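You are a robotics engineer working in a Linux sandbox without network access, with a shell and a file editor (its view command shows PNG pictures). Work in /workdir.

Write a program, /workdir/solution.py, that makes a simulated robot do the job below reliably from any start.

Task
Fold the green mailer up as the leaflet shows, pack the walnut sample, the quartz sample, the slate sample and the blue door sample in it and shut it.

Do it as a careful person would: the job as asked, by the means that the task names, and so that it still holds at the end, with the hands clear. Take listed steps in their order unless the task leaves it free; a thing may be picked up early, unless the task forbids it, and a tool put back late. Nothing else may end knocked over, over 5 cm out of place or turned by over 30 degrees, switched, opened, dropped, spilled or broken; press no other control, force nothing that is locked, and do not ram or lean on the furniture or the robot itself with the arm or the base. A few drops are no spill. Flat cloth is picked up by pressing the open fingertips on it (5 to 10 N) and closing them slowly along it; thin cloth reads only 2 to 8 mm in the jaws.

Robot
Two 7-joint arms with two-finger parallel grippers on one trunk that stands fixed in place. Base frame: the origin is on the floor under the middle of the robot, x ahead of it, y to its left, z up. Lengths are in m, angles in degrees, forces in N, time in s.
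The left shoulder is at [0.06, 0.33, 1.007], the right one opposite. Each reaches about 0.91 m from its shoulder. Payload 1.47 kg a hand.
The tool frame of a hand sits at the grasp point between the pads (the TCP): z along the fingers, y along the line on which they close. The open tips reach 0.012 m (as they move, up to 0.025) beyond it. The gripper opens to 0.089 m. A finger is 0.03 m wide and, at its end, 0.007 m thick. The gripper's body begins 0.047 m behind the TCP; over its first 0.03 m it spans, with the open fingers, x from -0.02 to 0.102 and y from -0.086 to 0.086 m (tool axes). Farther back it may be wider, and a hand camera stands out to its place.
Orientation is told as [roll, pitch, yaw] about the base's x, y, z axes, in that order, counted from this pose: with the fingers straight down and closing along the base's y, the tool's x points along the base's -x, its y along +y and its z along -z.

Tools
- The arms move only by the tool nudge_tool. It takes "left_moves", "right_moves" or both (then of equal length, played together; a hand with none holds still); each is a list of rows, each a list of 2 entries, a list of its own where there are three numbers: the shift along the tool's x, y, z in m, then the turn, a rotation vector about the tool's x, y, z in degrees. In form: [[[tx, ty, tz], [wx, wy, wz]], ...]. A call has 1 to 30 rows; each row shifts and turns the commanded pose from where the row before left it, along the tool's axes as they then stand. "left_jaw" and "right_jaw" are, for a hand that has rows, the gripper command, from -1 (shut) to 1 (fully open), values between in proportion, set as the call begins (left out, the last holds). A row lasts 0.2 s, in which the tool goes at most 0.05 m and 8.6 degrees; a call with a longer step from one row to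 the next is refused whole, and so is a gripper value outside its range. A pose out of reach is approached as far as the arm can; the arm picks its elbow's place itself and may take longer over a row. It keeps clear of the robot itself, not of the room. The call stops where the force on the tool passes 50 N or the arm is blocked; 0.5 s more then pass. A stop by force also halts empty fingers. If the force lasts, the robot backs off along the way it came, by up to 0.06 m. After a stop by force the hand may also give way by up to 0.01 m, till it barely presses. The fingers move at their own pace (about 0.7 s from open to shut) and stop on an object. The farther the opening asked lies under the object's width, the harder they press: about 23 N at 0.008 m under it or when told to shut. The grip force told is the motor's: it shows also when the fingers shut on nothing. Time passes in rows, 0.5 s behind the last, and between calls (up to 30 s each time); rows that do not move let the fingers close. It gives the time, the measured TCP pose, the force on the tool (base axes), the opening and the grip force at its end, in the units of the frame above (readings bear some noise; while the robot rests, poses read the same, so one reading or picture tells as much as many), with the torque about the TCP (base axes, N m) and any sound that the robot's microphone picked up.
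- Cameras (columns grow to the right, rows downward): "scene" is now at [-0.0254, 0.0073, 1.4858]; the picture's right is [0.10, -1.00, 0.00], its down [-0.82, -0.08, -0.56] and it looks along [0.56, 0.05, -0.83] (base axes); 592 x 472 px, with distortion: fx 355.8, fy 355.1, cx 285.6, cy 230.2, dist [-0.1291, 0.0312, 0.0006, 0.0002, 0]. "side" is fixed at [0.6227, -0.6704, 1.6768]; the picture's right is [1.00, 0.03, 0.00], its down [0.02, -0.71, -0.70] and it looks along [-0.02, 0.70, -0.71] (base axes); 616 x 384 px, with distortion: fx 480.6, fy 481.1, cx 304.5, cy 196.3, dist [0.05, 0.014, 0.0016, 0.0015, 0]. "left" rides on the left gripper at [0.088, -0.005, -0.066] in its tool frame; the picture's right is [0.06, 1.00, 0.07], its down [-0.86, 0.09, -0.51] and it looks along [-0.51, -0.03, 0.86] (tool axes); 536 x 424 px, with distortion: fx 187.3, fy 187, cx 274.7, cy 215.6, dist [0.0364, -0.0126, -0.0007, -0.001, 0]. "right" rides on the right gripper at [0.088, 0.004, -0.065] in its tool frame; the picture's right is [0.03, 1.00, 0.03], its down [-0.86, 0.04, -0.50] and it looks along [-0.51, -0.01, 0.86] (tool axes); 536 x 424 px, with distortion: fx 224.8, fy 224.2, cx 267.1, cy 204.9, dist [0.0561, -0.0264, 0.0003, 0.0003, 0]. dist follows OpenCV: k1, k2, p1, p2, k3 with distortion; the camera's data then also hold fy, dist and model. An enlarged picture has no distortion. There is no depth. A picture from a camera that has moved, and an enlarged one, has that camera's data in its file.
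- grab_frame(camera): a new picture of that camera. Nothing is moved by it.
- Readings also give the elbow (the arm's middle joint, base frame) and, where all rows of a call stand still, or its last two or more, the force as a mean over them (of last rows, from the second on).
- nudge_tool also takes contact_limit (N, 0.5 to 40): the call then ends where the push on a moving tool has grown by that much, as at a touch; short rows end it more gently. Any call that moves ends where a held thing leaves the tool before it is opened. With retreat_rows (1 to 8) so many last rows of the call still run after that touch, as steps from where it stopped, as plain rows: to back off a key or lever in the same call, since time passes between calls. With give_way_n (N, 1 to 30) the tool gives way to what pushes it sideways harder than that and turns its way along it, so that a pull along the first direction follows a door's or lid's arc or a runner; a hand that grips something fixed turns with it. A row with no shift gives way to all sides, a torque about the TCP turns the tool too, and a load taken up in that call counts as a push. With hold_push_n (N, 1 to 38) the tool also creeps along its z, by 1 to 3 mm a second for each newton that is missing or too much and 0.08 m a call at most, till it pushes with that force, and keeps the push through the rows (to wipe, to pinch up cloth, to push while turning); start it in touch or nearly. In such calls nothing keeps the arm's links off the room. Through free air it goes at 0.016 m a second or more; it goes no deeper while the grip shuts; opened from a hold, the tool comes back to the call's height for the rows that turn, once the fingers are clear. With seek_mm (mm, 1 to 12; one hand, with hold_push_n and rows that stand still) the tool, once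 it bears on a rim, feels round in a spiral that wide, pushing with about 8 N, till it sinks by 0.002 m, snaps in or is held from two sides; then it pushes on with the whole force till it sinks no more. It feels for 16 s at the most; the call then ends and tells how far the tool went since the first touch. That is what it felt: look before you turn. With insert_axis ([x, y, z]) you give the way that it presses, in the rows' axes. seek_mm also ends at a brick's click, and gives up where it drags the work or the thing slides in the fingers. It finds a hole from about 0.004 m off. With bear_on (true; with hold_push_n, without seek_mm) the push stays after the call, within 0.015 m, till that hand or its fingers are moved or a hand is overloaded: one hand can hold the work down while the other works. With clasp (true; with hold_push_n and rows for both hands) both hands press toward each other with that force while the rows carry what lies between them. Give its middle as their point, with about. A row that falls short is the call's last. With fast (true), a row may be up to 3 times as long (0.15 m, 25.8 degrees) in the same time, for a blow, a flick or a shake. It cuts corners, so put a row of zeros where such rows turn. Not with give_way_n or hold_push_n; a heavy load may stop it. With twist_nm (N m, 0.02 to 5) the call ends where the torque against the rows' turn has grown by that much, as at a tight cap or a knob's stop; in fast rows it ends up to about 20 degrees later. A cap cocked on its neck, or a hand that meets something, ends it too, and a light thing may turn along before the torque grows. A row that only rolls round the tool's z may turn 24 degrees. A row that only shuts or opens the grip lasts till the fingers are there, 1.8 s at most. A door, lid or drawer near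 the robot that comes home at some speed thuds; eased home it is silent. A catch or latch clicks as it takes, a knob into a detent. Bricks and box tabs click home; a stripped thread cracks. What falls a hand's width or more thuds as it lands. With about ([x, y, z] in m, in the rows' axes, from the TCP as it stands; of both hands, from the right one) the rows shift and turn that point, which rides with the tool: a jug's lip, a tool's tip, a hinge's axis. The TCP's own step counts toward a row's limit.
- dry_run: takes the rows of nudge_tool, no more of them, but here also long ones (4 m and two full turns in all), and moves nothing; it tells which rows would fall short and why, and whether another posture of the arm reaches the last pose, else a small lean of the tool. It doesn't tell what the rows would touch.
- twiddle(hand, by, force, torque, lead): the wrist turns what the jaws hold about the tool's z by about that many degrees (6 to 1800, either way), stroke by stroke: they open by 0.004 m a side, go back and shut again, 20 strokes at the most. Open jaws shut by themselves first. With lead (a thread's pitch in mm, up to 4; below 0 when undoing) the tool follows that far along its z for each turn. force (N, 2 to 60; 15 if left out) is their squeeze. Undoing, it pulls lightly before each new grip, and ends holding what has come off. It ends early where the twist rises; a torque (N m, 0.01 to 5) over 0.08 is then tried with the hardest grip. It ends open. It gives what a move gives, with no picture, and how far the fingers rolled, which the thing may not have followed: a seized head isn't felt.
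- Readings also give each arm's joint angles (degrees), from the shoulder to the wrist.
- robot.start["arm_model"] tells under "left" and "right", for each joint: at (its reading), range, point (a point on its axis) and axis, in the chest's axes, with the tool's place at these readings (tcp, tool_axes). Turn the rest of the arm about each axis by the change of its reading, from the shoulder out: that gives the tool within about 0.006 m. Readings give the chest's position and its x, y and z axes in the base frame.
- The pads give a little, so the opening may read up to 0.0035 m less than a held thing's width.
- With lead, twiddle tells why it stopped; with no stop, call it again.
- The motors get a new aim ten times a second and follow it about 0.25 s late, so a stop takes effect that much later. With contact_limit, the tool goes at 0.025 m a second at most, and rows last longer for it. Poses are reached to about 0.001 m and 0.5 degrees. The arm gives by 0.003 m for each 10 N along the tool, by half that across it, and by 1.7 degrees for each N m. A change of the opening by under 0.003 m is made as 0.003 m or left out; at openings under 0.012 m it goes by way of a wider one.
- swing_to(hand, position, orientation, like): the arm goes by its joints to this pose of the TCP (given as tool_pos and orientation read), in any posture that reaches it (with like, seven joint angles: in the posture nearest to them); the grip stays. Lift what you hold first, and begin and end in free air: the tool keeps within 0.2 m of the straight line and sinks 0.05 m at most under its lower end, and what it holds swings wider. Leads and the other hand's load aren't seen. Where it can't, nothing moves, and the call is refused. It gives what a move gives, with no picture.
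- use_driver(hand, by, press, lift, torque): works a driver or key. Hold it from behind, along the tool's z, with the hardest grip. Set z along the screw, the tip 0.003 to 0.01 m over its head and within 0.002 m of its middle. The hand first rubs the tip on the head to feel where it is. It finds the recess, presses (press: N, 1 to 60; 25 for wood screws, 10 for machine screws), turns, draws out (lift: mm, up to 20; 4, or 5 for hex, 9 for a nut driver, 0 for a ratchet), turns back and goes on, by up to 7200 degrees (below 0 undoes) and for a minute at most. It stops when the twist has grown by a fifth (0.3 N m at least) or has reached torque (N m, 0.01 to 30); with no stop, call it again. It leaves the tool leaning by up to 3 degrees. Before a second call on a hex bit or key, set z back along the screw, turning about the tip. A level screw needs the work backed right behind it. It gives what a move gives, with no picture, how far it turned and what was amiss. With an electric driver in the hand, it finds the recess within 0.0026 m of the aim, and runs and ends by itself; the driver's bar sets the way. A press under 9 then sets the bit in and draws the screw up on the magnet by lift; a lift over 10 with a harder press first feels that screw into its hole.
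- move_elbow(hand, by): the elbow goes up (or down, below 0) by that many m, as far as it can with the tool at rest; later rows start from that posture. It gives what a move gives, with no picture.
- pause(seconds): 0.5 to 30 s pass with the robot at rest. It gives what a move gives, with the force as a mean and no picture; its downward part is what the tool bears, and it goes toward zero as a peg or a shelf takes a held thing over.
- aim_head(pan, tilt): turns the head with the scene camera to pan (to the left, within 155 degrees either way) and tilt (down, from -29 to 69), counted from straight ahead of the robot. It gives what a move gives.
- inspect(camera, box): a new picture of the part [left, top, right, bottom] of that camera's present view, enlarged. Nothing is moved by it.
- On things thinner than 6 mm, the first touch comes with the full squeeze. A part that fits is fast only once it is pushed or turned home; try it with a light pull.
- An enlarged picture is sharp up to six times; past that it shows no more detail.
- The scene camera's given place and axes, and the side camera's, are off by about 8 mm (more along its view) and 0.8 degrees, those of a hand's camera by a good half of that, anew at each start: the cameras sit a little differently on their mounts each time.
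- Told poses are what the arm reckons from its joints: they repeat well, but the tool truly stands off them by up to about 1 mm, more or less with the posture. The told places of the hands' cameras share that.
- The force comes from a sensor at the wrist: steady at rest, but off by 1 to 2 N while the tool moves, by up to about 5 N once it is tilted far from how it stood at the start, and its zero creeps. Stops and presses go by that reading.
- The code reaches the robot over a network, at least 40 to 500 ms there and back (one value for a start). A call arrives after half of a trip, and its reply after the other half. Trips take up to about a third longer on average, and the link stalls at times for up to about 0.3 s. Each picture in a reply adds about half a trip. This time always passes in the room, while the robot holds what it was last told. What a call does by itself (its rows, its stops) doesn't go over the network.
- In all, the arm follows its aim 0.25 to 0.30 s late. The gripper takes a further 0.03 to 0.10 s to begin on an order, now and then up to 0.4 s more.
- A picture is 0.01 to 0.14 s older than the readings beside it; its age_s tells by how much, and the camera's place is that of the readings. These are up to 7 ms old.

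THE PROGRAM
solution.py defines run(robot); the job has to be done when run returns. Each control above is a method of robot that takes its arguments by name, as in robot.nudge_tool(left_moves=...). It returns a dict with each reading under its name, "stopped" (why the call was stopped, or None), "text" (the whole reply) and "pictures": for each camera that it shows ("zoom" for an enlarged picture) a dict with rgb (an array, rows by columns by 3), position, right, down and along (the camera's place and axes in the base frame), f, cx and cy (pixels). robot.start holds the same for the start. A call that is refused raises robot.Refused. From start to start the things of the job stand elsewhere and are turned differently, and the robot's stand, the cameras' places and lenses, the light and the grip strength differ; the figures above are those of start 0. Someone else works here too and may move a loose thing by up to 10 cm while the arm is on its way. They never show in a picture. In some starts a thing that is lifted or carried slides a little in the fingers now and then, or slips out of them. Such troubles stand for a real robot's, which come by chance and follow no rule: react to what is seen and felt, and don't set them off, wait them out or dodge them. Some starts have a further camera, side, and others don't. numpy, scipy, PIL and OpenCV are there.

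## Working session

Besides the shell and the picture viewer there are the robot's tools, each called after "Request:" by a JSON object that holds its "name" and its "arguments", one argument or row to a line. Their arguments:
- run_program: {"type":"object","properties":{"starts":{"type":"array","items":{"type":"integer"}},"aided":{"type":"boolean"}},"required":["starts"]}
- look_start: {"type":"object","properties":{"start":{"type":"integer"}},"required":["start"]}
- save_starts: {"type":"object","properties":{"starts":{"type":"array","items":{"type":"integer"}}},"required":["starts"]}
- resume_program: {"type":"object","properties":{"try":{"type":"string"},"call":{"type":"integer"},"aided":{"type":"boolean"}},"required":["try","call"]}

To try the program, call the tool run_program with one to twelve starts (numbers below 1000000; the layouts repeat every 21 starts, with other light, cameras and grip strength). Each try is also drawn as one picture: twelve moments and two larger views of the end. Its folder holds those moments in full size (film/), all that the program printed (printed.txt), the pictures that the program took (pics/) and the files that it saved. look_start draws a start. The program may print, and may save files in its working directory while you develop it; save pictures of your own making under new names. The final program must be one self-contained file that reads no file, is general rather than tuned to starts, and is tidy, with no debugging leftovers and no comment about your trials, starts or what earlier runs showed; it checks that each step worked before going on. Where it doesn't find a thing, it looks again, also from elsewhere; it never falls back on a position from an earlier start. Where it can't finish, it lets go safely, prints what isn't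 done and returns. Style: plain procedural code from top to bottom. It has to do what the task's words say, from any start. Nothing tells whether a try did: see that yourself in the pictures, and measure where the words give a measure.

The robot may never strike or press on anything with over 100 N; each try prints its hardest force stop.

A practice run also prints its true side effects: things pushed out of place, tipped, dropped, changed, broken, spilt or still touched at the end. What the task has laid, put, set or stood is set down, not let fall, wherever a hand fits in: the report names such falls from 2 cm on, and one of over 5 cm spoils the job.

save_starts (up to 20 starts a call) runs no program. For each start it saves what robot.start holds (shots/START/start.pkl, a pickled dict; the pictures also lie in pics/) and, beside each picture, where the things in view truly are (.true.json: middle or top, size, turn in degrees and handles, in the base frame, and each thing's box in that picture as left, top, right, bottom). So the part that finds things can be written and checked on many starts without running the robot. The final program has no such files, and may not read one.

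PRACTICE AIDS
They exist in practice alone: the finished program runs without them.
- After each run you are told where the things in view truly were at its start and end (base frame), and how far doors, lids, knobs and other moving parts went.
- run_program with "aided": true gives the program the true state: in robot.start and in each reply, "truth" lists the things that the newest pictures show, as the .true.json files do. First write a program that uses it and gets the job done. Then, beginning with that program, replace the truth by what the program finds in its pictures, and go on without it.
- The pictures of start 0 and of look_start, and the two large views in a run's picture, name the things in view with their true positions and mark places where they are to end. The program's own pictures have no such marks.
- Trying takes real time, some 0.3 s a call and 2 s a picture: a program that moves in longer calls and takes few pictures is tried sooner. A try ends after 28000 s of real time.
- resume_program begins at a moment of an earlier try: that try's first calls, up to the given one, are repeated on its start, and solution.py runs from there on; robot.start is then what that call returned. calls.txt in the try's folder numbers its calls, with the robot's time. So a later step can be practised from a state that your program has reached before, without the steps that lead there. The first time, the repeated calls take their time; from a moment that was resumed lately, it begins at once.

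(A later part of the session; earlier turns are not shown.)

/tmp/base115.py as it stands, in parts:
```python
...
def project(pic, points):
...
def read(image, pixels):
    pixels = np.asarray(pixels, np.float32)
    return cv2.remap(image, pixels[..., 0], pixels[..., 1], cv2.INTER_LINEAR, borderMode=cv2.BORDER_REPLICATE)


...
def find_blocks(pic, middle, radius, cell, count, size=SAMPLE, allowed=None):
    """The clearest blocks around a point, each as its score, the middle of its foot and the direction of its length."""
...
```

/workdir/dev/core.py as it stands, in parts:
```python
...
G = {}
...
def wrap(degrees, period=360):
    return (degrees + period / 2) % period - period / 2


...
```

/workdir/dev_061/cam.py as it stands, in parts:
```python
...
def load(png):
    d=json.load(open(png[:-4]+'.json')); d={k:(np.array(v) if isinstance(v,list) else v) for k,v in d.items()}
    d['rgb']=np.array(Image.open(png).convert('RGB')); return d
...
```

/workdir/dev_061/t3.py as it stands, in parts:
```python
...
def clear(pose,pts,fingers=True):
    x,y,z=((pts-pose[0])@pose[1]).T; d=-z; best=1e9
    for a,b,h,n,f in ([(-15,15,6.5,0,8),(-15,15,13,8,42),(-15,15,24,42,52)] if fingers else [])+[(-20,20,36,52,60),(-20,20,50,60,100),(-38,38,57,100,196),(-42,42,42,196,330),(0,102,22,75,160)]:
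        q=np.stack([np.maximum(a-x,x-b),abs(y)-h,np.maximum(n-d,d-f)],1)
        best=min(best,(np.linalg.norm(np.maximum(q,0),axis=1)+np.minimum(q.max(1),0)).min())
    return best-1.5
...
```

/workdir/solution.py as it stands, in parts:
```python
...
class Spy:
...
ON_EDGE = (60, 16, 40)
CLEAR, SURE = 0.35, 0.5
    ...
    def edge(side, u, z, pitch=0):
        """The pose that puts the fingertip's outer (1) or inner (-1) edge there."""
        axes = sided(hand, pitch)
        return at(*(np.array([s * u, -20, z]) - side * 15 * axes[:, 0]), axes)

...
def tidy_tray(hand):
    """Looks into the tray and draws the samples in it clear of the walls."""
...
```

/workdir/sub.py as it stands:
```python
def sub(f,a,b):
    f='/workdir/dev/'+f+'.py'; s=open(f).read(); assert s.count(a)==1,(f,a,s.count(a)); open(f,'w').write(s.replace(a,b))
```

View /tmp/m.png

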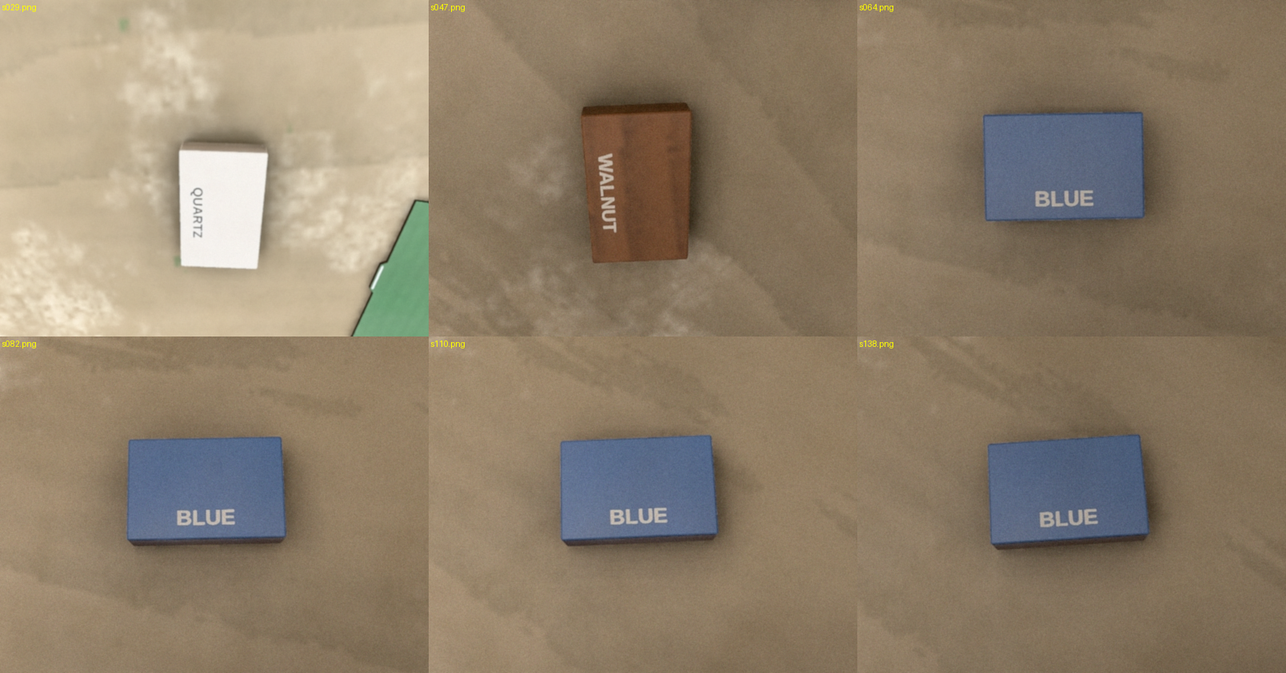

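```bash
cd /workdir && grep " calibrate " runs/069_start204/log.txt | cut -c1-200; cat > /tmp/t9.py <<'E'
exec(open('/workdir/dev/off.py').read())
from multiprocessing import Pool
cv2.setNumThreads(1)
M=[]
for d in glob.glob('/workdir/runs/0[56]*'):
    f=sorted(glob.glob(d+'/*_calibrate.pkl'))
    if len(f)>1: m=pickle.load(open(f[-1],'rb'))['G']['mount']; M+=[m['left'],m['right']]
M=np.array(M); print(len(M),M.std(0),abs(M).max(0))
def job(f):
    d=pickle.load(open(f,'rb')); p=d['pics'][0]
    if p['name']=='scene' or d['G']['mount'][p['name']].any(): return
    G.clear(); G.update(d['G']); p['rgb']=p['rgb'].astype(np.float32)
    S=[t for n,t in d['truth'].items() if n.endswith('sample') and 'goal' not in n and 'centre' in t]
    t=min(S,key=lambda t:np.linalg.norm(project(p,1000*np.array(t['centre']))-[268,212]))
    c=np.array([*(1000*np.array(t['centre'][:2])),G['origin'][2]]); R=[]
    for z in (0,-12,-6,6,12):
        G['mount'][p['name']][2]=z
        s,q,y=find_blocks(p,c,45,1,1)[0]; R.append((s,z,np.linalg.norm((q-c)[:2]),abs(wrap(y-t['yaw'],180))))
    return (*R[0],*max(R))
with Pool(4) as P: R=np.array([r for r in P.map(job,sorted(glob.glob('/workdir/runs/0[56][189]*/0[01]*_sample.pkl'))) if r])
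np.set_printoptions(precision=2); print(len(R)); print(R[R[:,0].argsort()][:12]); print(R.min(0),R.max(0))
E
timeout 550 python3 /tmp/t9.py
```

```text
#20 calibrate 0.92 |-1.2,-0.8,0.2,-0.3 -3.1,-0.1,13.8,-0.3,-0.3,-0.5 0.7,4.9,5.7,-0.5,-0.1,0.5 0.0,0.0,0.0,0.0,0.0,0.0
#193 calibrate 0.90 |-0.6,-1.0,0.2,-0.4 -1.5,1.5,16.8,-0.3,-0.4,-0.6 0.7,4.2,5.9,-0.5,-0.1,0.4 -3.6,2.5,17.1,-0.3,-0.2,0.3
98 [2.5 2.5 5.7 0.2 0.2 0.2] [ 5.5  6.9 17.1  0.7  0.5  0.7]
82
[[  0.25   0.     8.49   9.     0.83  12.     7.81   0.  ]
 [  0.26   0.    10.     7.     0.8   12.     7.07   1.  ]
 [  0.26   0.     7.81   8.     0.76  12.     7.07   1.  ]
 [  0.26   0.     7.81   7.     0.78  12.     7.21   1.  ]
 [  0.26   0.     7.07   6.     0.83  12.     7.07   0.  ]
 [  0.27   0.     7.81   7.     0.83  12.     7.21   1.  ]
 [  0.31   0.     8.06   2.     0.82  12.     7.81   1.  ]
 [  0.51   0.    11.4    0.     0.74  12.     7.81   0.  ]
 [  0.55   0.     5.39   0.     0.66  -6.     3.61   0.  ]
 [  0.57   0.     5.     1.     0.65  -6.     4.47   1.  ]
 [  0.57   0.     0.     2.     0.76 -12.     0.     2.  ]
 [  0.58   0.     5.     1.     0.66  -6.     4.47   1.  ]]
[  0.25   0.     0.     0.     0.58 -12.     0.     0.  ] [ 0.9   0.   11.4   9.    0.91 12.   10.    2.  ]
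```

```bash
cd /workdir && python3 - <<'E'
from sub import sub
sub('prep','''    """The sample near a place, lying flat or else on its edge."""
    flat = find_blocks(pic, place, radius, 1, 1)[0]
    return flat if flat[0] > CLEAR else max(flat, find_blocks(pic, place, radius, 1, 1, ON_EDGE)[0], key=lambda block: block[0])
''','''    """The sample near a place, lying flat or else on its edge. A camera that isn't calibrated may sit nearer or farther."""
    blocks = []
    for depth in (0,) if G["mount"][pic["name"]].any() else (-14, -7, 0, 7, 14):
        blocks += find_blocks(dict(pic, place=pic["place"] + depth * pic["axes"][:, 2]), place, radius, 1, 1)
    if all(score <= CLEAR for score, _, _ in blocks):
        blocks += find_blocks(pic, place, radius, 1, 1, ON_EDGE)
    return max(blocks, key=lambda block: block[0])
''')
sub('fold','''    if G.setdefault("packed", []):
        tidy_tray("right")
''','''    if "packed" in G:
        tidy_tray("right")
    G.setdefault("packed", [])
''')
E
./fin; cp solution.py /tmp/final_v2.py
```

```text
undefined set() unused {'run'}
1557 lines; longest 160
```

Request:
{"name": "run_program", "arguments": {
  "starts": [300,301,302,303,304,305,306,307,308,309,310]
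}}

```text
start 300: the program ran to its end; ended at 1079 s after 467 calls; force stops 0; side effects: none; picture: runs/070_start300/film.png
truly, at the start (base frame, m): green mailer middle [0.619, 0.135, 0.746], turned 63.0 degrees; walnut sample middle [0.56, -0.146, 0.753], turned -46.0 degrees; green mailer inside top [0.616, 0.136, 0.748], turned 63.0 degrees; quartz sample middle [0.676, 0.412, 0.753], turned -103.0 degrees; slate sample middle [0.717, -0.145, 0.753], turned 170.0 degrees; blue door sample middle [0.531, 0.485, 0.753], turned 95.0 degrees; green mailer tuck flap middle [0.41, 0.241, 0.746], turned to -0.0 degrees (shut 90.0, open 0.0); green mailer lid middle [0.477, 0.207, 0.746], turned to -0.0 degrees (shut 90.0, open 0.0); green mailer left lid wing middle [0.428, 0.111, 0.746], turned to 0.0 degrees (shut 90.0, open 0.0); green mailer left inner wall middle [0.532, -0.036, 0.746], turned to -0.0 degrees (shut 90.0, open 0.0); green mailer right lid wing middle [0.526, 0.303, 0.746], turned to 0.0 degrees (shut 90.0, open 0.0); green mailer back wall middle [0.547, 0.171, 0.746], turned to -0.0 degrees (shut 90.0, open 0.0); green mailer left wall top middle [0.547, -0.008, 0.746], turned to -0.0 degrees (shut 90.0, open 0.0); green mailer left back ear middle [0.495, 0.066, 0.746], turned to 0.0 degrees (shut 90.0, open 0.0); green mailer left outer wall middle [0.561, 0.021, 0.746], turned to -0.0 degrees (shut 90.0, open 0.0); green mailer right back ear middle [0.602, 0.275, 0.746], turned to 0.0 degrees (shut 90.0, open 0.0)
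truly, at the end (base frame, m): green mailer middle [0.576, 0.025, 0.746], turned -92.0 degrees; walnut sample middle [0.602, -0.01, 0.756], turned 88.0 degrees; green mailer inside top [0.58, 0.025, 0.748], turned -92.0 degrees; quartz sample middle [0.555, -0.009, 0.756], turned 88.0 degrees; slate sample middle [0.603, 0.06, 0.756], turned -93.0 degrees; blue door sample middle [0.557, 0.062, 0.756], turned -93.0 degrees
truly, parts that move: green mailer tuck flap turns from 90 (shut) to 0 (open) degrees: -0 at the start, -1.4 to 117.5 on the way, 88 at the end; green mailer lid turns from 90 (shut) to 0 (open) degrees: -0 at the start, -7 to 91.5 on the way, 91.5 at the end; green mailer left lid wing turns from 90 (shut) to 0 (open) degrees: 0 at the start, 0 to 154 on the way, 89.8 at the end; green mailer left inner wall turns from 90 (shut) to 0 (open) degrees: -0 at the start, -0 to 109.1 on the way, 85.3 at the end; green mailer right lid wing turns from 90 (shut) to 0 (open) degrees: 0 at the start, 0 to 149.1 on the way, 88.9 at the end; green mailer back wall turns from 90 (shut) to 0 (open) degrees: -0 at the start, -0 to 146.7 on the way, 91.1 at the end; green mailer left wall top turns from 90 (shut) to 0 (open) degrees: -0 at the start, -0 to 99.8 on the way, 94 at the end; green mailer left back ear turns from 90 (shut) to 0 (open) degrees: 0 at the start, -24.1 to 146 on the way, 89.5 at the end
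The mailer is folded, packed and shut.

start 301: the program ran to its end; ended at 1126 s after 508 calls; force stops 0; side effects: none; picture: runs/070_start301/film.png
truly, at the start (base frame, m): green mailer middle [0.547, -0.014, 0.739], turned -110.0 degrees; walnut sample middle [0.731, 0.196, 0.745], turned -104.0 degrees; green mailer inside top [0.551, -0.015, 0.74], turned -110.0 degrees; quartz sample middle [0.574, -0.445, 0.745], turned 146.0 degrees; slate sample middle [0.601, 0.264, 0.745], turned 131.0 degrees; blue door sample middle [0.703, -0.287, 0.745], turned 167.0 degrees; green mailer right inner wall middle [0.482, -0.193, 0.739], turned to 0.0 degrees (shut 90.0, open 0.0); green mailer right wall top middle [0.492, -0.164, 0.739], turned to -0.0 degrees (shut 90.0, open 0.0); green mailer right outer wall middle [0.503, -0.133, 0.739], turned to -0.0 degrees (shut 90.0, open 0.0); green mailer right front ear middle [0.433, -0.097, 0.739], turned to -0.0 degrees (shut 90.0, open 0.0); green mailer right back ear middle [0.581, -0.151, 0.739], turned to 0.0 degrees (shut 90.0, open 0.0); green mailer left front ear middle [0.513, 0.124, 0.739], turned to -0.0 degrees (shut 90.0, open 0.0); green mailer front wall middle [0.472, 0.014, 0.739], turned to 0.0 degrees (shut 90.0, open 0.0); green mailer right lid wing middle [0.66, -0.17, 0.739], turned to 0.0 degrees (shut 90.0, open 0.0); green mailer left outer wall middle [0.591, 0.106, 0.739], turned to -0.0 degrees (shut 90.0, open 0.0); green mailer left wall top middle [0.602, 0.137, 0.739], turned to -0.0 degrees (shut 90.0, open 0.0)
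truly, at the end (base frame, m): green mailer middle [0.579, -0.016, 0.739], turned -90.0 degrees; walnut sample middle [0.56, -0.054, 0.748], turned 90.0 degrees; green mailer inside top [0.583, -0.016, 0.74], turned -90.0 degrees; quartz sample middle [0.558, 0.017, 0.748], turned -91.0 degrees; slate sample middle [0.605, -0.053, 0.748], turned -90.0 degrees; blue door sample middle [0.605, 0.017, 0.748], turned -91.0 degrees
truly, parts that move: green mailer right inner wall turns from 90 (shut) to 0 (open) degrees: 0 at the start, 0 to 109.4 on the way, 85.5 at the end; green mailer right wall top turns from 90 (shut) to 0 (open) degrees: -0 at the start, -0 to 94 on the way, 93.8 at the end; green mailer right outer wall turns from 90 (shut) to 0 (open) degrees: -0 at the start, -0 to 91.1 on the way, 89.5 at the end; green mailer right front ear turns from 90 (shut) to 0 (open) degrees: -0 at the start, -27.9 to 141.2 on the way, 89.4 at the end; green mailer right back ear turns from 90 (shut) to 0 (open) degrees: 0 at the start, -22 to 141 on the way, 89.4 at the end; green mailer left front ear turns from 90 (shut) to 0 (open) degrees: -0 at the start, -27.9 to 150 on the way, 89.4 at the end; green mailer front wall turns from 90 (shut) to 0 (open) degrees: 0 at the start, -2.4 to 146.9 on the way, 89.3 at the end; green mailer right lid wing turns from 90 (shut) to 0 (open) degrees: 0 at the start, 0 to 146.4 on the way, 88.9 at the end
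The mailer is folded, packed and shut.

start 302: the program ran to its end; ended at 1148 s after 454 calls; force stops 0; side effects: none; picture: runs/070_start302/film.png
truly, at the start (base frame, m): green mailer middle [0.58, -0.156, 0.739], turned 89.0 degrees; walnut sample middle [0.553, -0.402, 0.746], turned 164.0 degrees; green mailer inside top [0.576, -0.156, 0.741], turned 89.0 degrees; quartz sample middle [0.779, 0.012, 0.746], turned 54.0 degrees; slate sample middle [0.623, 0.154, 0.746], turned -24.0 degrees; blue door sample middle [0.428, -0.337, 0.746], turned 89.0 degrees; green mailer left back ear middle [0.499, -0.273, 0.739], turned to 0.0 degrees (shut 90.0, open 0.0); green mailer left wall top middle [0.577, -0.316, 0.739], turned to -0.0 degrees (shut 90.0, open 0.0); green mailer left outer wall middle [0.578, -0.284, 0.739], turned to -0.0 degrees (shut 90.0, open 0.0); green mailer left inner wall middle [0.577, -0.348, 0.739], turned to -0.0 degrees (shut 90.0, open 0.0); green mailer left lid wing middle [0.418, -0.262, 0.739], turned to 0.0 degrees (shut 90.0, open 0.0); green mailer right inner wall middle [0.582, 0.035, 0.739], turned to 0.0 degrees (shut 90.0, open 0.0); green mailer right back ear middle [0.502, -0.038, 0.739], turned to 0.0 degrees (shut 90.0, open 0.0); green mailer right lid wing middle [0.421, -0.046, 0.739], turned to 0.0 degrees (shut 90.0, open 0.0); green mailer right wall top middle [0.582, 0.003, 0.739], turned to -0.0 degrees (shut 90.0, open 0.0); green mailer left front ear middle [0.657, -0.275, 0.739], turned to -0.0 degrees (shut 90.0, open 0.0)
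truly, at the end (base frame, m): green mailer middle [0.542, -0.026, 0.739], turned -91.0 degrees; walnut sample middle [0.523, -0.061, 0.749], turned -91.0 degrees; green mailer inside top [0.546, -0.026, 0.741], turned -91.0 degrees; quartz sample middle [0.521, 0.009, 0.749], turned -91.0 degrees; blue door sample middle [0.569, 0.008, 0.749], turned -91.0 degrees
truly, parts that move: green mailer left back ear turns from 90 (shut) to 0 (open) degrees: 0 at the start, -23 to 143.2 on the way, 89.5 at the end; green mailer left wall top turns from 90 (shut) to 0 (open) degrees: -0 at the start, -0 to 99.4 on the way, 94 at the end; green mailer left outer wall turns from 90 (shut) to 0 (open) degrees: -0 at the start, -0 to 90.5 on the way, 89.5 at the end; green mailer left inner wall turns from 90 (shut) to 0 (open) degrees: -0 at the start, -0 to 108.9 on the way, 85.3 at the end; green mailer left lid wing turns from 90 (shut) to 0 (open) degrees: 0 at the start, 0 to 152 on the way, 89.3 at the end; green mailer right inner wall turns from 90 (shut) to 0 (open) degrees: 0 at the start, 0 to 108.8 on the way, 85.3 at the end; green mailer right back ear turns from 90 (shut) to 0 (open) degrees: 0 at the start, -23 to 142.1 on the way, 89.4 at the end; green mailer right lid wing turns from 90 (shut) to 0 (open) degrees: 0 at the start, 0 to 151.4 on the way, 88.9 at the end
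The mailer is folded, packed and shut.

start 303: the program ran to its end; ended at 1232 s after 476 calls; force stops 2, the hardest at 50 N; side effects: none; picture: runs/070_start303/film.png
truly, at the start (base frame, m): green mailer middle [0.632, 0.17, 0.737], turned 158.0 degrees; walnut sample middle [0.523, 0.528, 0.743], turned 81.0 degrees; green mailer inside top [0.63, 0.166, 0.738], turned 158.0 degrees; quartz sample middle [0.747, 0.432, 0.743], turned 106.0 degrees; slate sample middle [0.639, -0.106, 0.743], turned -96.0 degrees; blue door sample middle [0.511, -0.184, 0.743], turned 121.0 degrees; green mailer tuck flap middle [0.544, -0.048, 0.737], turned to -0.0 degrees (shut 90.0, open 0.0); green mailer right lid wing middle [0.472, 0.062, 0.737], turned to 0.0 degrees (shut 90.0, open 0.0); green mailer lid middle [0.572, 0.022, 0.737], turned to -0.0 degrees (shut 90.0, open 0.0); green mailer right front ear middle [0.553, 0.287, 0.737], turned to -0.0 degrees (shut 90.0, open 0.0); green mailer right inner wall middle [0.455, 0.241, 0.737], turned to -0.0 degrees (shut 90.0, open 0.0); green mailer left lid wing middle [0.672, -0.019, 0.737], turned to 0.0 degrees (shut 90.0, open 0.0); green mailer right wall top middle [0.484, 0.23, 0.737], turned to -0.0 degrees (shut 90.0, open 0.0); green mailer right back ear middle [0.494, 0.141, 0.737], turned to 0.0 degrees (shut 90.0, open 0.0); green mailer back wall middle [0.602, 0.095, 0.737], turned to -0.0 degrees (shut 90.0, open 0.0); green mailer right outer wall middle [0.514, 0.218, 0.737], turned to -0.0 degrees (shut 90.0, open 0.0)
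truly, at the end (base frame, m): green mailer middle [0.543, 0.044, 0.737], turned -88.0 degrees; walnut sample middle [0.526, 0.008, 0.746], turned -88.0 degrees; green mailer inside top [0.547, 0.044, 0.738], turned -88.0 degrees; quartz sample middle [0.523, 0.078, 0.746], turned -89.0 degrees; slate sample middle [0.57, 0.079, 0.746], turned 91.0 degrees; blue door sample middle [0.572, 0.009, 0.746], turned -88.0 degrees
truly, parts that move: green mailer tuck flap turns from 90 (shut) to 0 (open) degrees: -0 at the start, -2.1 to 117.8 on the way, 88 at the end; green mailer right lid wing turns from 90 (shut) to 0 (open) degrees: 0 at the start, 0 to 149.5 on the way, 88.9 at the end; green mailer lid turns from 90 (shut) to 0 (open) degrees: -0 at the start, -7.2 to 91.5 on the way, 91.5 at the end; green mailer right front ear turns from 90 (shut) to 0 (open) degrees: -0 at the start, -27.6 to 145.5 on the way, 89.4 at the end; green mailer right inner wall turns from 90 (shut) to 0 (open) degrees: -0 at the start, -0 to 109.3 on the way, 85.3 at the end; green mailer left lid wing turns from 90 (shut) to 0 (open) degrees: 0 at the start, 0 to 154.6 on the way, 91.6 at the end; green mailer right wall top turns from 90 (shut) to 0 (open) degrees: -0 at the start, -0 to 96.4 on the way, 93.9 at the end; green mailer right back ear turns from 90 (shut) to 0 (open) degrees: 0 at the start, -22.1 to 141.6 on the way, 89.5 at the end
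The mailer is folded, packed and shut.

start 304: the program ran to its end; ended at 1022 s after 451 calls; force stops 0; side effects: none; picture: runs/070_start304/film.png
truly, at the start (base frame, m): green mailer middle [0.571, -0.088, 0.746], turned -73.0 degrees; walnut sample middle [0.437, -0.343, 0.752], turned -51.0 degrees; green mailer inside top [0.575, -0.087, 0.747], turned -73.0 degrees; quartz sample middle [0.613, 0.23, 0.752], turned 135.0 degrees; slate sample middle [0.603, -0.383, 0.752], turned 25.0 degrees; blue door sample middle [0.432, 0.218, 0.752], turned -130.0 degrees; green mailer left inner wall middle [0.515, 0.095, 0.746], turned to -0.0 degrees (shut 90.0, open 0.0); green mailer left wall top middle [0.524, 0.065, 0.746], turned to -0.0 degrees (shut 90.0, open 0.0); green mailer left front ear middle [0.461, 0.001, 0.746], turned to -0.0 degrees (shut 90.0, open 0.0); green mailer left outer wall middle [0.533, 0.034, 0.746], turned to -0.0 degrees (shut 90.0, open 0.0); green mailer left back ear middle [0.612, 0.047, 0.746], turned to 0.0 degrees (shut 90.0, open 0.0); green mailer front wall middle [0.494, -0.112, 0.746], turned to 0.0 degrees (shut 90.0, open 0.0); green mailer left lid wing middle [0.692, 0.062, 0.746], turned to 0.0 degrees (shut 90.0, open 0.0); green mailer back wall middle [0.648, -0.065, 0.746], turned to -0.0 degrees (shut 90.0, open 0.0); green mailer right front ear middle [0.529, -0.224, 0.746], turned to -0.0 degrees (shut 90.0, open 0.0); green mailer lid middle [0.723, -0.042, 0.746], turned to -0.0 degrees (shut 90.0, open 0.0)
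truly, at the end (base frame, m): green mailer middle [0.524, -0.021, 0.746], turned -90.0 degrees; walnut sample middle [0.504, -0.06, 0.755], turned 90.0 degrees; green mailer inside top [0.528, -0.021, 0.747], turned -90.0 degrees; quartz sample middle [0.55, -0.06, 0.755], turned -89.0 degrees; slate sample middle [0.55, 0.013, 0.755], turned -91.0 degrees; blue door sample middle [0.504, 0.013, 0.755], turned 90.0 degrees
truly, parts that move: green mailer left inner wall turns from 90 (shut) to 0 (open) degrees: -0 at the start, -0 to 108.8 on the way, 85.3 at the end; green mailer left wall top turns from 90 (shut) to 0 (open) degrees: -0 at the start, -0 to 99.9 on the way, 94 at the end; green mailer left front ear turns from 90 (shut) to 0 (open) degrees: -0 at the start, -27.9 to 146 on the way, 89.4 at the end; green mailer left outer wall turns from 90 (shut) to 0 (open) degrees: -0 at the start, -0 to 90.5 on the way, 89.5 at the end; green mailer left back ear turns from 90 (shut) to 0 (open) degrees: 0 at the start, -23.1 to 143.5 on the way, 89.4 at the end; green mailer front wall turns from 90 (shut) to 0 (open) degrees: 0 at the start, -2.6 to 147 on the way, 89.3 at the end; green mailer left lid wing turns from 90 (shut) to 0 (open) degrees: 0 at the start, 0 to 156.3 on the way, 92.4 at the end; green mailer back wall turns from 90 (shut) to 0 (open) degrees: -0 at the start, -0.2 to 146.4 on the way, 91.2 at the end
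The mailer is folded, packed and shut.

start 305: the program ran to its end; ended at 1002 s after 445 calls; force stops 0; side effects: none; picture: runs/070_start305/film.png
truly, at the start (base frame, m): green mailer middle [0.514, 0.102, 0.732], turned -87.0 degrees; walnut sample middle [0.736, -0.105, 0.738], turned -29.0 degrees; green mailer inside top [0.518, 0.102, 0.733], turned -87.0 degrees; quartz sample middle [0.418, 0.344, 0.738], turned -162.0 degrees; slate sample middle [0.575, 0.34, 0.738], turned 99.0 degrees; blue door sample middle [0.489, -0.212, 0.738], turned 164.0 degrees; green mailer right inner wall middle [0.524, -0.089, 0.732], turned to -0.0 degrees (shut 90.0, open 0.0); green mailer right wall top middle [0.522, -0.058, 0.732], turned to -0.0 degrees (shut 90.0, open 0.0); green mailer right outer wall middle [0.521, -0.026, 0.732], turned to -0.0 degrees (shut 90.0, open 0.0); green mailer right front ear middle [0.441, -0.019, 0.732], turned to -0.0 degrees (shut 90.0, open 0.0); green mailer left front ear middle [0.43, 0.215, 0.732], turned to -0.0 degrees (shut 90.0, open 0.0); green mailer right back ear middle [0.599, -0.012, 0.732], turned to 0.0 degrees (shut 90.0, open 0.0); green mailer left outer wall middle [0.508, 0.229, 0.732], turned to -0.0 degrees (shut 90.0, open 0.0); green mailer left wall top middle [0.507, 0.261, 0.732], turned to -0.0 degrees (shut 90.0, open 0.0); green mailer left inner wall middle [0.505, 0.293, 0.732], turned to -0.0 degrees (shut 90.0, open 0.0); green mailer front wall middle [0.434, 0.098, 0.732], turned to 0.0 degrees (shut 90.0, open 0.0)
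truly, at the end (base frame, m): green mailer middle [0.519, 0.001, 0.732], turned -95.0 degrees; walnut sample middle [0.542, -0.035, 0.741], turned -95.0 degrees; green mailer inside top [0.523, 0.0, 0.733], turned -95.0 degrees; quartz sample middle [0.5, 0.037, 0.741], turned 85.0 degrees; slate sample middle [0.497, -0.034, 0.741], turned -95.0 degrees; blue door sample middle [0.549, 0.034, 0.741], turned -94.0 degrees
truly, parts that move: green mailer right inner wall turns from 90 (shut) to 0 (open) degrees: -0 at the start, -0 to 108.9 on the way, 85.3 at the end; green mailer right wall top turns from 90 (shut) to 0 (open) degrees: -0 at the start, -0 to 98.5 on the way, 94 at the end; green mailer right outer wall turns from 90 (shut) to 0 (open) degrees: -0 at the start, -0 to 90.5 on the way, 89.5 at the end; green mailer right front ear turns from 90 (shut) to 0 (open) degrees: -0 at the start, -27.9 to 144.9 on the way, 89.4 at the end; green mailer left front ear turns from 90 (shut) to 0 (open) degrees: -0 at the start, -27.9 to 145.4 on the way, 89.4 at the end; green mailer right back ear turns from 90 (shut) to 0 (open) degrees: 0 at the start, -25.3 to 144 on the way, 89.5 at the end; green mailer left outer wall turns from 90 (shut) to 0 (open) degrees: -0 at the start, -0 to 90.5 on the way, 89.5 at the end; green mailer left wall top turns from 90 (shut) to 0 (open) degrees: -0 at the start, -0 to 99.9 on the way, 94 at the end
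The mailer is folded, packed and shut.

start 306: the program ran to its end; ended at 1186 s after 444 calls; force stops 0; side effects: none; picture: runs/070_start306/film.png
truly, at the start (base frame, m): green mailer middle [0.603, 0.04, 0.748], turned -129.0 degrees; walnut sample middle [0.579, 0.403, 0.754], turned 38.0 degrees; green mailer inside top [0.606, 0.037, 0.749], turned -129.0 degrees; quartz sample middle [0.786, 0.252, 0.754], turned -148.0 degrees; slate sample middle [0.651, -0.249, 0.754], turned -125.0 degrees; blue door sample middle [0.594, -0.349, 0.754], turned -121.0 degrees; green mailer right inner wall middle [0.484, -0.109, 0.748], turned to 0.0 degrees (shut 90.0, open 0.0); green mailer right wall top middle [0.503, -0.085, 0.748], turned to -0.0 degrees (shut 90.0, open 0.0); green mailer right outer wall middle [0.524, -0.06, 0.748], turned to -0.0 degrees (shut 90.0, open 0.0); green mailer front wall middle [0.541, 0.09, 0.748], turned to 0.0 degrees (shut 90.0, open 0.0); green mailer right back ear middle [0.592, -0.101, 0.748], turned to 0.0 degrees (shut 90.0, open 0.0); green mailer right front ear middle [0.468, -0.002, 0.748], turned to -0.0 degrees (shut 90.0, open 0.0); green mailer left front ear middle [0.615, 0.181, 0.748], turned to -0.0 degrees (shut 90.0, open 0.0); green mailer right lid wing middle [0.66, -0.144, 0.748], turned to 0.0 degrees (shut 90.0, open 0.0); green mailer left outer wall middle [0.683, 0.139, 0.748], turned to -0.0 degrees (shut 90.0, open 0.0); green mailer left wall top middle [0.703, 0.165, 0.748], turned to -0.0 degrees (shut 90.0, open 0.0)
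truly, at the end (base frame, m): green mailer middle [0.579, 0.004, 0.748], turned -92.0 degrees; walnut sample middle [0.607, 0.037, 0.757], turned -92.0 degrees; green mailer inside top [0.583, 0.004, 0.749], turned -92.0 degrees; quartz sample middle [0.604, -0.035, 0.757], turned -91.0 degrees; slate sample middle [0.559, 0.04, 0.757], turned -91.0 degrees; blue door sample middle [0.556, -0.031, 0.757], turned -92.0 degrees
truly, parts that move: green mailer right inner wall turns from 90 (shut) to 0 (open) degrees: 0 at the start, 0 to 109 on the way, 85.4 at the end; green mailer right wall top turns from 90 (shut) to 0 (open) degrees: -0 at the start, -0 to 94.5 on the way, 93.9 at the end; green mailer right outer wall turns from 90 (shut) to 0 (open) degrees: -0 at the start, -0.1 to 90.9 on the way, 89.5 at the end; green mailer front wall turns from 90 (shut) to 0 (open) degrees: 0 at the start, -2.5 to 146.9 on the way, 89.4 at the end; green mailer right back ear turns from 90 (shut) to 0 (open) degrees: 0 at the start, -21.4 to 143.2 on the way, 89.5 at the end; green mailer right front ear turns from 90 (shut) to 0 (open) degrees: -0 at the start, -27.9 to 147.9 on the way, 89.4 at the end; green mailer left front ear turns from 90 (shut) to 0 (open) degrees: -0 at the start, -27.9 to 145.9 on the way, 89.4 at the end; green mailer right lid wing turns from 90 (shut) to 0 (open) degrees: 0 at the start, 0 to 151.4 on the way, 89.2 at the end
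The mailer is folded, packed and shut.

start 307: the program ran to its end; ended at 1112 s after 446 calls; force stops 0; side effects: none; picture: runs/070_start307/film.png
truly, at the start (base frame, m): green mailer middle [0.575, 0.228, 0.741], turned 98.0 degrees; walnut sample middle [0.755, -0.049, 0.747], turned 48.0 degrees; green mailer inside top [0.571, 0.228, 0.742], turned 98.0 degrees; quartz sample middle [0.577, 0.503, 0.747], turned 12.0 degrees; slate sample middle [0.45, 0.521, 0.747], turned -23.0 degrees; blue door sample middle [0.827, 0.033, 0.747], turned 110.0 degrees; green mailer right lid wing middle [0.401, 0.313, 0.741], turned to 0.0 degrees (shut 90.0, open 0.0); green mailer right back ear middle [0.48, 0.333, 0.741], turned to 0.0 degrees (shut 90.0, open 0.0); green mailer right inner wall middle [0.547, 0.418, 0.741], turned to -0.0 degrees (shut 90.0, open 0.0); green mailer right wall top middle [0.552, 0.387, 0.741], turned to -0.0 degrees (shut 90.0, open 0.0); green mailer right outer wall middle [0.556, 0.355, 0.741], turned to -0.0 degrees (shut 90.0, open 0.0); green mailer lid middle [0.417, 0.206, 0.741], turned to -0.0 degrees (shut 90.0, open 0.0); green mailer back wall middle [0.495, 0.217, 0.741], turned to -0.0 degrees (shut 90.0, open 0.0); green mailer tuck flap middle [0.342, 0.195, 0.741], turned to -0.0 degrees (shut 90.0, open 0.0); green mailer right front ear middle [0.636, 0.356, 0.741], turned to -0.0 degrees (shut 90.0, open 0.0)
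truly, at the end (base frame, m): green mailer middle [0.587, 0.023, 0.741], turned -90.0 degrees; walnut sample middle [0.613, -0.013, 0.75], turned 89.0 degrees; green mailer inside top [0.591, 0.023, 0.742], turned -90.0 degrees; quartz sample middle [0.568, -0.015, 0.75], turned -90.0 degrees; slate sample middle [0.568, 0.057, 0.75], turned 89.0 degrees; blue door sample middle [0.615, 0.057, 0.75], turned 90.0 degrees
truly, parts that move: green mailer right lid wing turns from 90 (shut) to 0 (open) degrees: 0 at the start, 0 to 149.3 on the way, 88.9 at the end; green mailer right back ear turns from 90 (shut) to 0 (open) degrees: 0 at the start, -23.8 to 141.6 on the way, 89.4 at the end; green mailer right inner wall turns from 90 (shut) to 0 (open) degrees: -0 at the start, -0 to 108.8 on the way, 85.4 at the end; green mailer right wall top turns from 90 (shut) to 0 (open) degrees: -0 at the start, -0 to 94.5 on the way, 93.9 at the end; green mailer right outer wall turns from 90 (shut) to 0 (open) degrees: -0 at the start, -0 to 91.2 on the way, 89.5 at the end; green mailer lid turns from 90 (shut) to 0 (open) degrees: -0 at the start, -6.8 to 91.5 on the way, 91.5 at the end; green mailer back wall turns from 90 (shut) to 0 (open) degrees: -0 at the start, -0.1 to 146.6 on the way, 90.9 at the end; green mailer tuck flap turns from 90 (shut) to 0 (open) degrees: -0 at the start, -0.9 to 117.2 on the way, 88 at the end
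The mailer is folded, packed and shut.

start 308: the program ran to its end; ended at 1019 s after 446 calls; force stops 0; side effects: none; picture: runs/070_start308/film.png
truly, at the start (base frame, m): green mailer middle [0.557, 0.035, 0.742], turned 103.0 degrees; walnut sample middle [0.501, 0.373, 0.748], turned -151.0 degrees; green mailer inside top [0.553, 0.034, 0.743], turned 103.0 degrees; quartz sample middle [0.739, -0.103, 0.748], turned -17.0 degrees; slate sample middle [0.601, -0.218, 0.748], turned 23.0 degrees; blue door sample middle [0.611, 0.482, 0.748], turned 59.0 degrees; green mailer left back ear middle [0.506, -0.097, 0.742], turned to 0.0 degrees (shut 90.0, open 0.0); green mailer right inner wall middle [0.514, 0.222, 0.742], turned to -0.0 degrees (shut 90.0, open 0.0); green mailer left lid wing middle [0.425, -0.106, 0.742], turned to 0.0 degrees (shut 90.0, open 0.0); green mailer right wall top middle [0.521, 0.191, 0.742], turned to -0.0 degrees (shut 90.0, open 0.0); green mailer left wall top middle [0.592, -0.121, 0.742], turned to -0.0 degrees (shut 90.0, open 0.0); green mailer left outer wall middle [0.585, -0.089, 0.742], turned to -0.0 degrees (shut 90.0, open 0.0); green mailer left inner wall middle [0.599, -0.151, 0.742], turned to -0.0 degrees (shut 90.0, open 0.0); green mailer right outer wall middle [0.528, 0.159, 0.742], turned to -0.0 degrees (shut 90.0, open 0.0); green mailer right back ear middle [0.453, 0.132, 0.742], turned to 0.0 degrees (shut 90.0, open 0.0); green mailer back wall middle [0.478, 0.017, 0.742], turned to -0.0 degrees (shut 90.0, open 0.0)
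truly, at the end (base frame, m): green mailer middle [0.532, 0.035, 0.742], turned -90.0 degrees; walnut sample middle [0.512, -0.003, 0.751], turned 91.0 degrees; green mailer inside top [0.536, 0.035, 0.743], turned -90.0 degrees; quartz sample middle [0.558, 0.071, 0.751], turned -90.0 degrees; slate sample middle [0.558, -0.003, 0.751], turned 91.0 degrees; blue door sample middle [0.513, 0.069, 0.751], turned -90.0 degrees
truly, parts that move: green mailer left back ear turns from 90 (shut) to 0 (open) degrees: 0 at the start, -22.8 to 145.6 on the way, 89.5 at the end; green mailer right inner wall turns from 90 (shut) to 0 (open) degrees: -0 at the start, -0 to 108.9 on the way, 85.3 at the end; green mailer left lid wing turns from 90 (shut) to 0 (open) degrees: 0 at the start, 0 to 156.6 on the way, 92.2 at the end; green mailer right wall top turns from 90 (shut) to 0 (open) degrees: -0 at the start, -0 to 94 on the way, 93.9 at the end; green mailer left wall top turns from 90 (shut) to 0 (open) degrees: -0 at the start, -0 to 99.7 on the way, 94 at the end; green mailer left outer wall turns from 90 (shut) to 0 (open) degrees: -0 at the start, -0 to 90.5 on the way, 89.5 at the end; green mailer left inner wall turns from 90 (shut) to 0 (open) degrees: -0 at the start, -0 to 109.1 on the way, 85.3 at the end; green mailer right outer wall turns from 90 (shut) to 0 (open) degrees: -0 at the start, -0 to 91.2 on the way, 89.5 at the end
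The mailer is folded, packed and shut.

start 309: the program ran to its end; ended at 1016 s after 448 calls; force stops 0; side effects: none; picture: runs/070_start309/film.png
truly, at the start (base frame, m): green mailer middle [0.539, 0.171, 0.75], turned -92.0 degrees; walnut sample middle [0.72, -0.092, 0.756], turned -120.0 degrees; green mailer inside top [0.543, 0.171, 0.751], turned -92.0 degrees; quartz sample middle [0.576, 0.484, 0.756], turned -173.0 degrees; slate sample middle [0.369, 0.389, 0.756], turned -170.0 degrees; blue door sample middle [0.811, -0.029, 0.756], turned -64.0 degrees; green mailer right inner wall middle [0.532, -0.02, 0.75], turned to -0.0 degrees (shut 90.0, open 0.0); green mailer right wall top middle [0.533, 0.011, 0.75], turned to -0.0 degrees (shut 90.0, open 0.0); green mailer right front ear middle [0.456, 0.056, 0.75], turned to -0.0 degrees (shut 90.0, open 0.0); green mailer right outer wall middle [0.534, 0.043, 0.75], turned to -0.0 degrees (shut 90.0, open 0.0); green mailer right back ear middle [0.614, 0.05, 0.75], turned to 0.0 degrees (shut 90.0, open 0.0); green mailer left inner wall middle [0.546, 0.362, 0.75], turned to -0.0 degrees (shut 90.0, open 0.0); green mailer left wall top middle [0.545, 0.33, 0.75], turned to -0.0 degrees (shut 90.0, open 0.0); green mailer front wall middle [0.459, 0.174, 0.75], turned to 0.0 degrees (shut 90.0, open 0.0); green mailer left outer wall middle [0.544, 0.298, 0.75], turned to -0.0 degrees (shut 90.0, open 0.0); green mailer left front ear middle [0.464, 0.291, 0.75], turned to -0.0 degrees (shut 90.0, open 0.0)
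truly, at the end (base frame, m): green mailer middle [0.593, 0.03, 0.75], turned -93.0 degrees; walnut sample middle [0.615, -0.01, 0.759], turned -92.0 degrees; green mailer inside top [0.597, 0.03, 0.751], turned -93.0 degrees; quartz sample middle [0.569, 0.065, 0.759], turned 86.0 degrees; slate sample middle [0.566, -0.005, 0.759], turned 88.0 degrees; blue door sample middle [0.619, 0.063, 0.759], turned 86.0 degrees
truly, parts that move: green mailer right inner wall turns from 90 (shut) to 0 (open) degrees: -0 at the start, -0 to 108.4 on the way, 85.5 at the end; green mailer right wall top turns from 90 (shut) to 0 (open) degrees: -0 at the start, -0 to 95.9 on the way, 93.8 at the end; green mailer right front ear turns from 90 (shut) to 0 (open) degrees: -0 at the start, -27.9 to 145.7 on the way, 89.4 at the end; green mailer right outer wall turns from 90 (shut) to 0 (open) degrees: -0 at the start, -0 to 91.2 on the way, 89.5 at the end; green mailer right back ear turns from 90 (shut) to 0 (open) degrees: 0 at the start, -24.3 to 141.8 on the way, 89.4 at the end; green mailer left inner wall turns from 90 (shut) to 0 (open) degrees: -0 at the start, -0 to 108.9 on the way, 85.4 at the end; green mailer left wall top turns from 90 (shut) to 0 (open) degrees: -0 at the start, -0 to 99.7 on the way, 93.8 at the end; green mailer front wall turns from 90 (shut) to 0 (open) degrees: 0 at the start, -2.5 to 147 on the way, 89.9 at the end
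Stopped: the mailer can't be made out. Not done: shut the lid.

start 310: the program ran to its end; ended at 981 s after 453 calls; force stops 0; side effects: none; picture: runs/070_start310/film.png
truly, at the start (base frame, m): green mailer middle [0.553, -0.045, 0.733], turned -48.0 degrees; walnut sample middle [0.505, -0.335, 0.74], turned 152.0 degrees; green mailer inside top [0.556, -0.043, 0.735], turned -48.0 degrees; quartz sample middle [0.369, -0.394, 0.74], turned -100.0 degrees; slate sample middle [0.537, 0.306, 0.74], turned 90.0 degrees; blue door sample middle [0.789, 0.205, 0.74], turned 70.0 degrees; green mailer left inner wall middle [0.425, 0.097, 0.733], turned to -0.0 degrees (shut 90.0, open 0.0); green mailer left wall top middle [0.446, 0.073, 0.733], turned to -0.0 degrees (shut 90.0, open 0.0); green mailer front wall middle [0.494, -0.099, 0.733], turned to 0.0 degrees (shut 90.0, open 0.0); green mailer left outer wall middle [0.468, 0.049, 0.733], turned to -0.0 degrees (shut 90.0, open 0.0); green mailer left back ear middle [0.533, 0.095, 0.733], turned to 0.0 degrees (shut 90.0, open 0.0); green mailer right front ear middle [0.573, -0.185, 0.733], turned to -0.0 degrees (shut 90.0, open 0.0); green mailer left lid wing middle [0.599, 0.142, 0.733], turned to 0.0 degrees (shut 90.0, open 0.0); green mailer left front ear middle [0.416, -0.011, 0.733], turned to -0.0 degrees (shut 90.0, open 0.0); green mailer right outer wall middle [0.639, -0.14, 0.733], turned to -0.0 degrees (shut 90.0, open 0.0); green mailer back wall middle [0.613, 0.009, 0.733], turned to -0.0 degrees (shut 90.0, open 0.0)
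truly, at the end (base frame, m): green mailer middle [0.54, -0.013, 0.733], turned -89.0 degrees; walnut sample middle [0.517, -0.05, 0.743], turned -88.0 degrees; green mailer inside top [0.544, -0.013, 0.735], turned -89.0 degrees; quartz sample middle [0.517, 0.021, 0.743], turned 91.0 degrees; slate sample middle [0.566, -0.048, 0.743], turned -88.0 degrees; blue door sample middle [0.564, 0.024, 0.743], turned 91.0 degrees
truly, parts that move: green mailer left inner wall turns from 90 (shut) to 0 (open) degrees: -0 at the start, -0 to 108.9 on the way, 85.3 at the end; green mailer left wall top turns from 90 (shut) to 0 (open) degrees: -0 at the start, -0 to 99.9 on the way, 93.9 at the end; green mailer front wall turns from 90 (shut) to 0 (open) degrees: 0 at the start, -2.4 to 147.4 on the way, 89.4 at the end; green mailer left outer wall turns from 90 (shut) to 0 (open) degrees: -0 at the start, -0 to 90.5 on the way, 89.5 at the end; green mailer left back ear turns from 90 (shut) to 0 (open) degrees: 0 at the start, -22.4 to 143.6 on the way, 89.4 at the end; green mailer right front ear turns from 90 (shut) to 0 (open) degrees: -0 at the start, -29.5 to 144.3 on the way, 89.4 at the end; green mailer left lid wing turns from 90 (shut) to 0 (open) degrees: 0 at the start, 0 to 152.1 on the way, 89.3 at the end; green mailer left front ear turns from 90 (shut) to 0 (open) degrees: -0 at the start, -29.5 to 146.3 on the way, 89.4 at the end
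The mailer is folded, packed and shut.
```

```bash
cd /workdir && cp -r dev dev_070; tail -48 runs/070_start309/calls.txt | awk '{printf "%s:%s:%s ", $1,$2,substr($4,1,2)}'; ls runs/070_start309/pics/*.png | tail -12 | xargs -n1 basename | tr '\n' ' '; echo; ls runs/070_start302/pics/*.png | tail -18 | xargs -n1 basename | tr '\n' ' '
```

```text
401:946.5:nu 402:948.4:nu 403:949.9:nu 404:952.8:nu 405:955.0:nu 406:955.2:in 407:958.7:nu 408:960.8:nu 409:962.0:nu 410:963.1:nu 411:964.0:nu 412:964.9:nu 413:966.0:nu 414:967.1:nu 415:968.2:nu 416:969.3:nu 417:970.9:nu 418:971.8:nu 419:973.1:nu 420:974.0:nu 421:974.9:nu 422:975.8:nu 423:976.7:nu 424:977.6:nu 425:978.5:nu 426:980.0:nu 427:982.3:nu 428:985.0:nu 429:988.7:pa 430:990.4:nu 431:994.9:nu 432:995.0:in 433:995.5:gr 434:995.9:in 435:997.6:ai 436:997.7:gr 437:998.2:in 438:1000.1:ai 439:1000.2:gr 440:1000.7:in 441:1002.5:nu 442:1004.8:nu 443:1006.1:nu 444:1007.6:nu 445:1009.9:nu 446:1011.6:nu 447:1013.9:sw 448:1015.8:sw 409_zoom.png 411_scene.png 427_zoom.png 440_zoom.png 453_zoom.png 480_zoom.png 481_scene.png 482_zoom.png 484_scene.png 485_zoom.png 487_scene.png 488_zoom.png 
413_scene.png 414_zoom.png 415_zoom.png 416_zoom.png 418_scene.png 419_zoom.png 420_zoom.png 421_zoom.png 423_scene.png 424_zoom.png 425_zoom.png 426_zoom.png 428_scene.png 444_zoom.png 457_zoom.png 470_zoom.png 496_zoom.png 497_zoom.png 
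```

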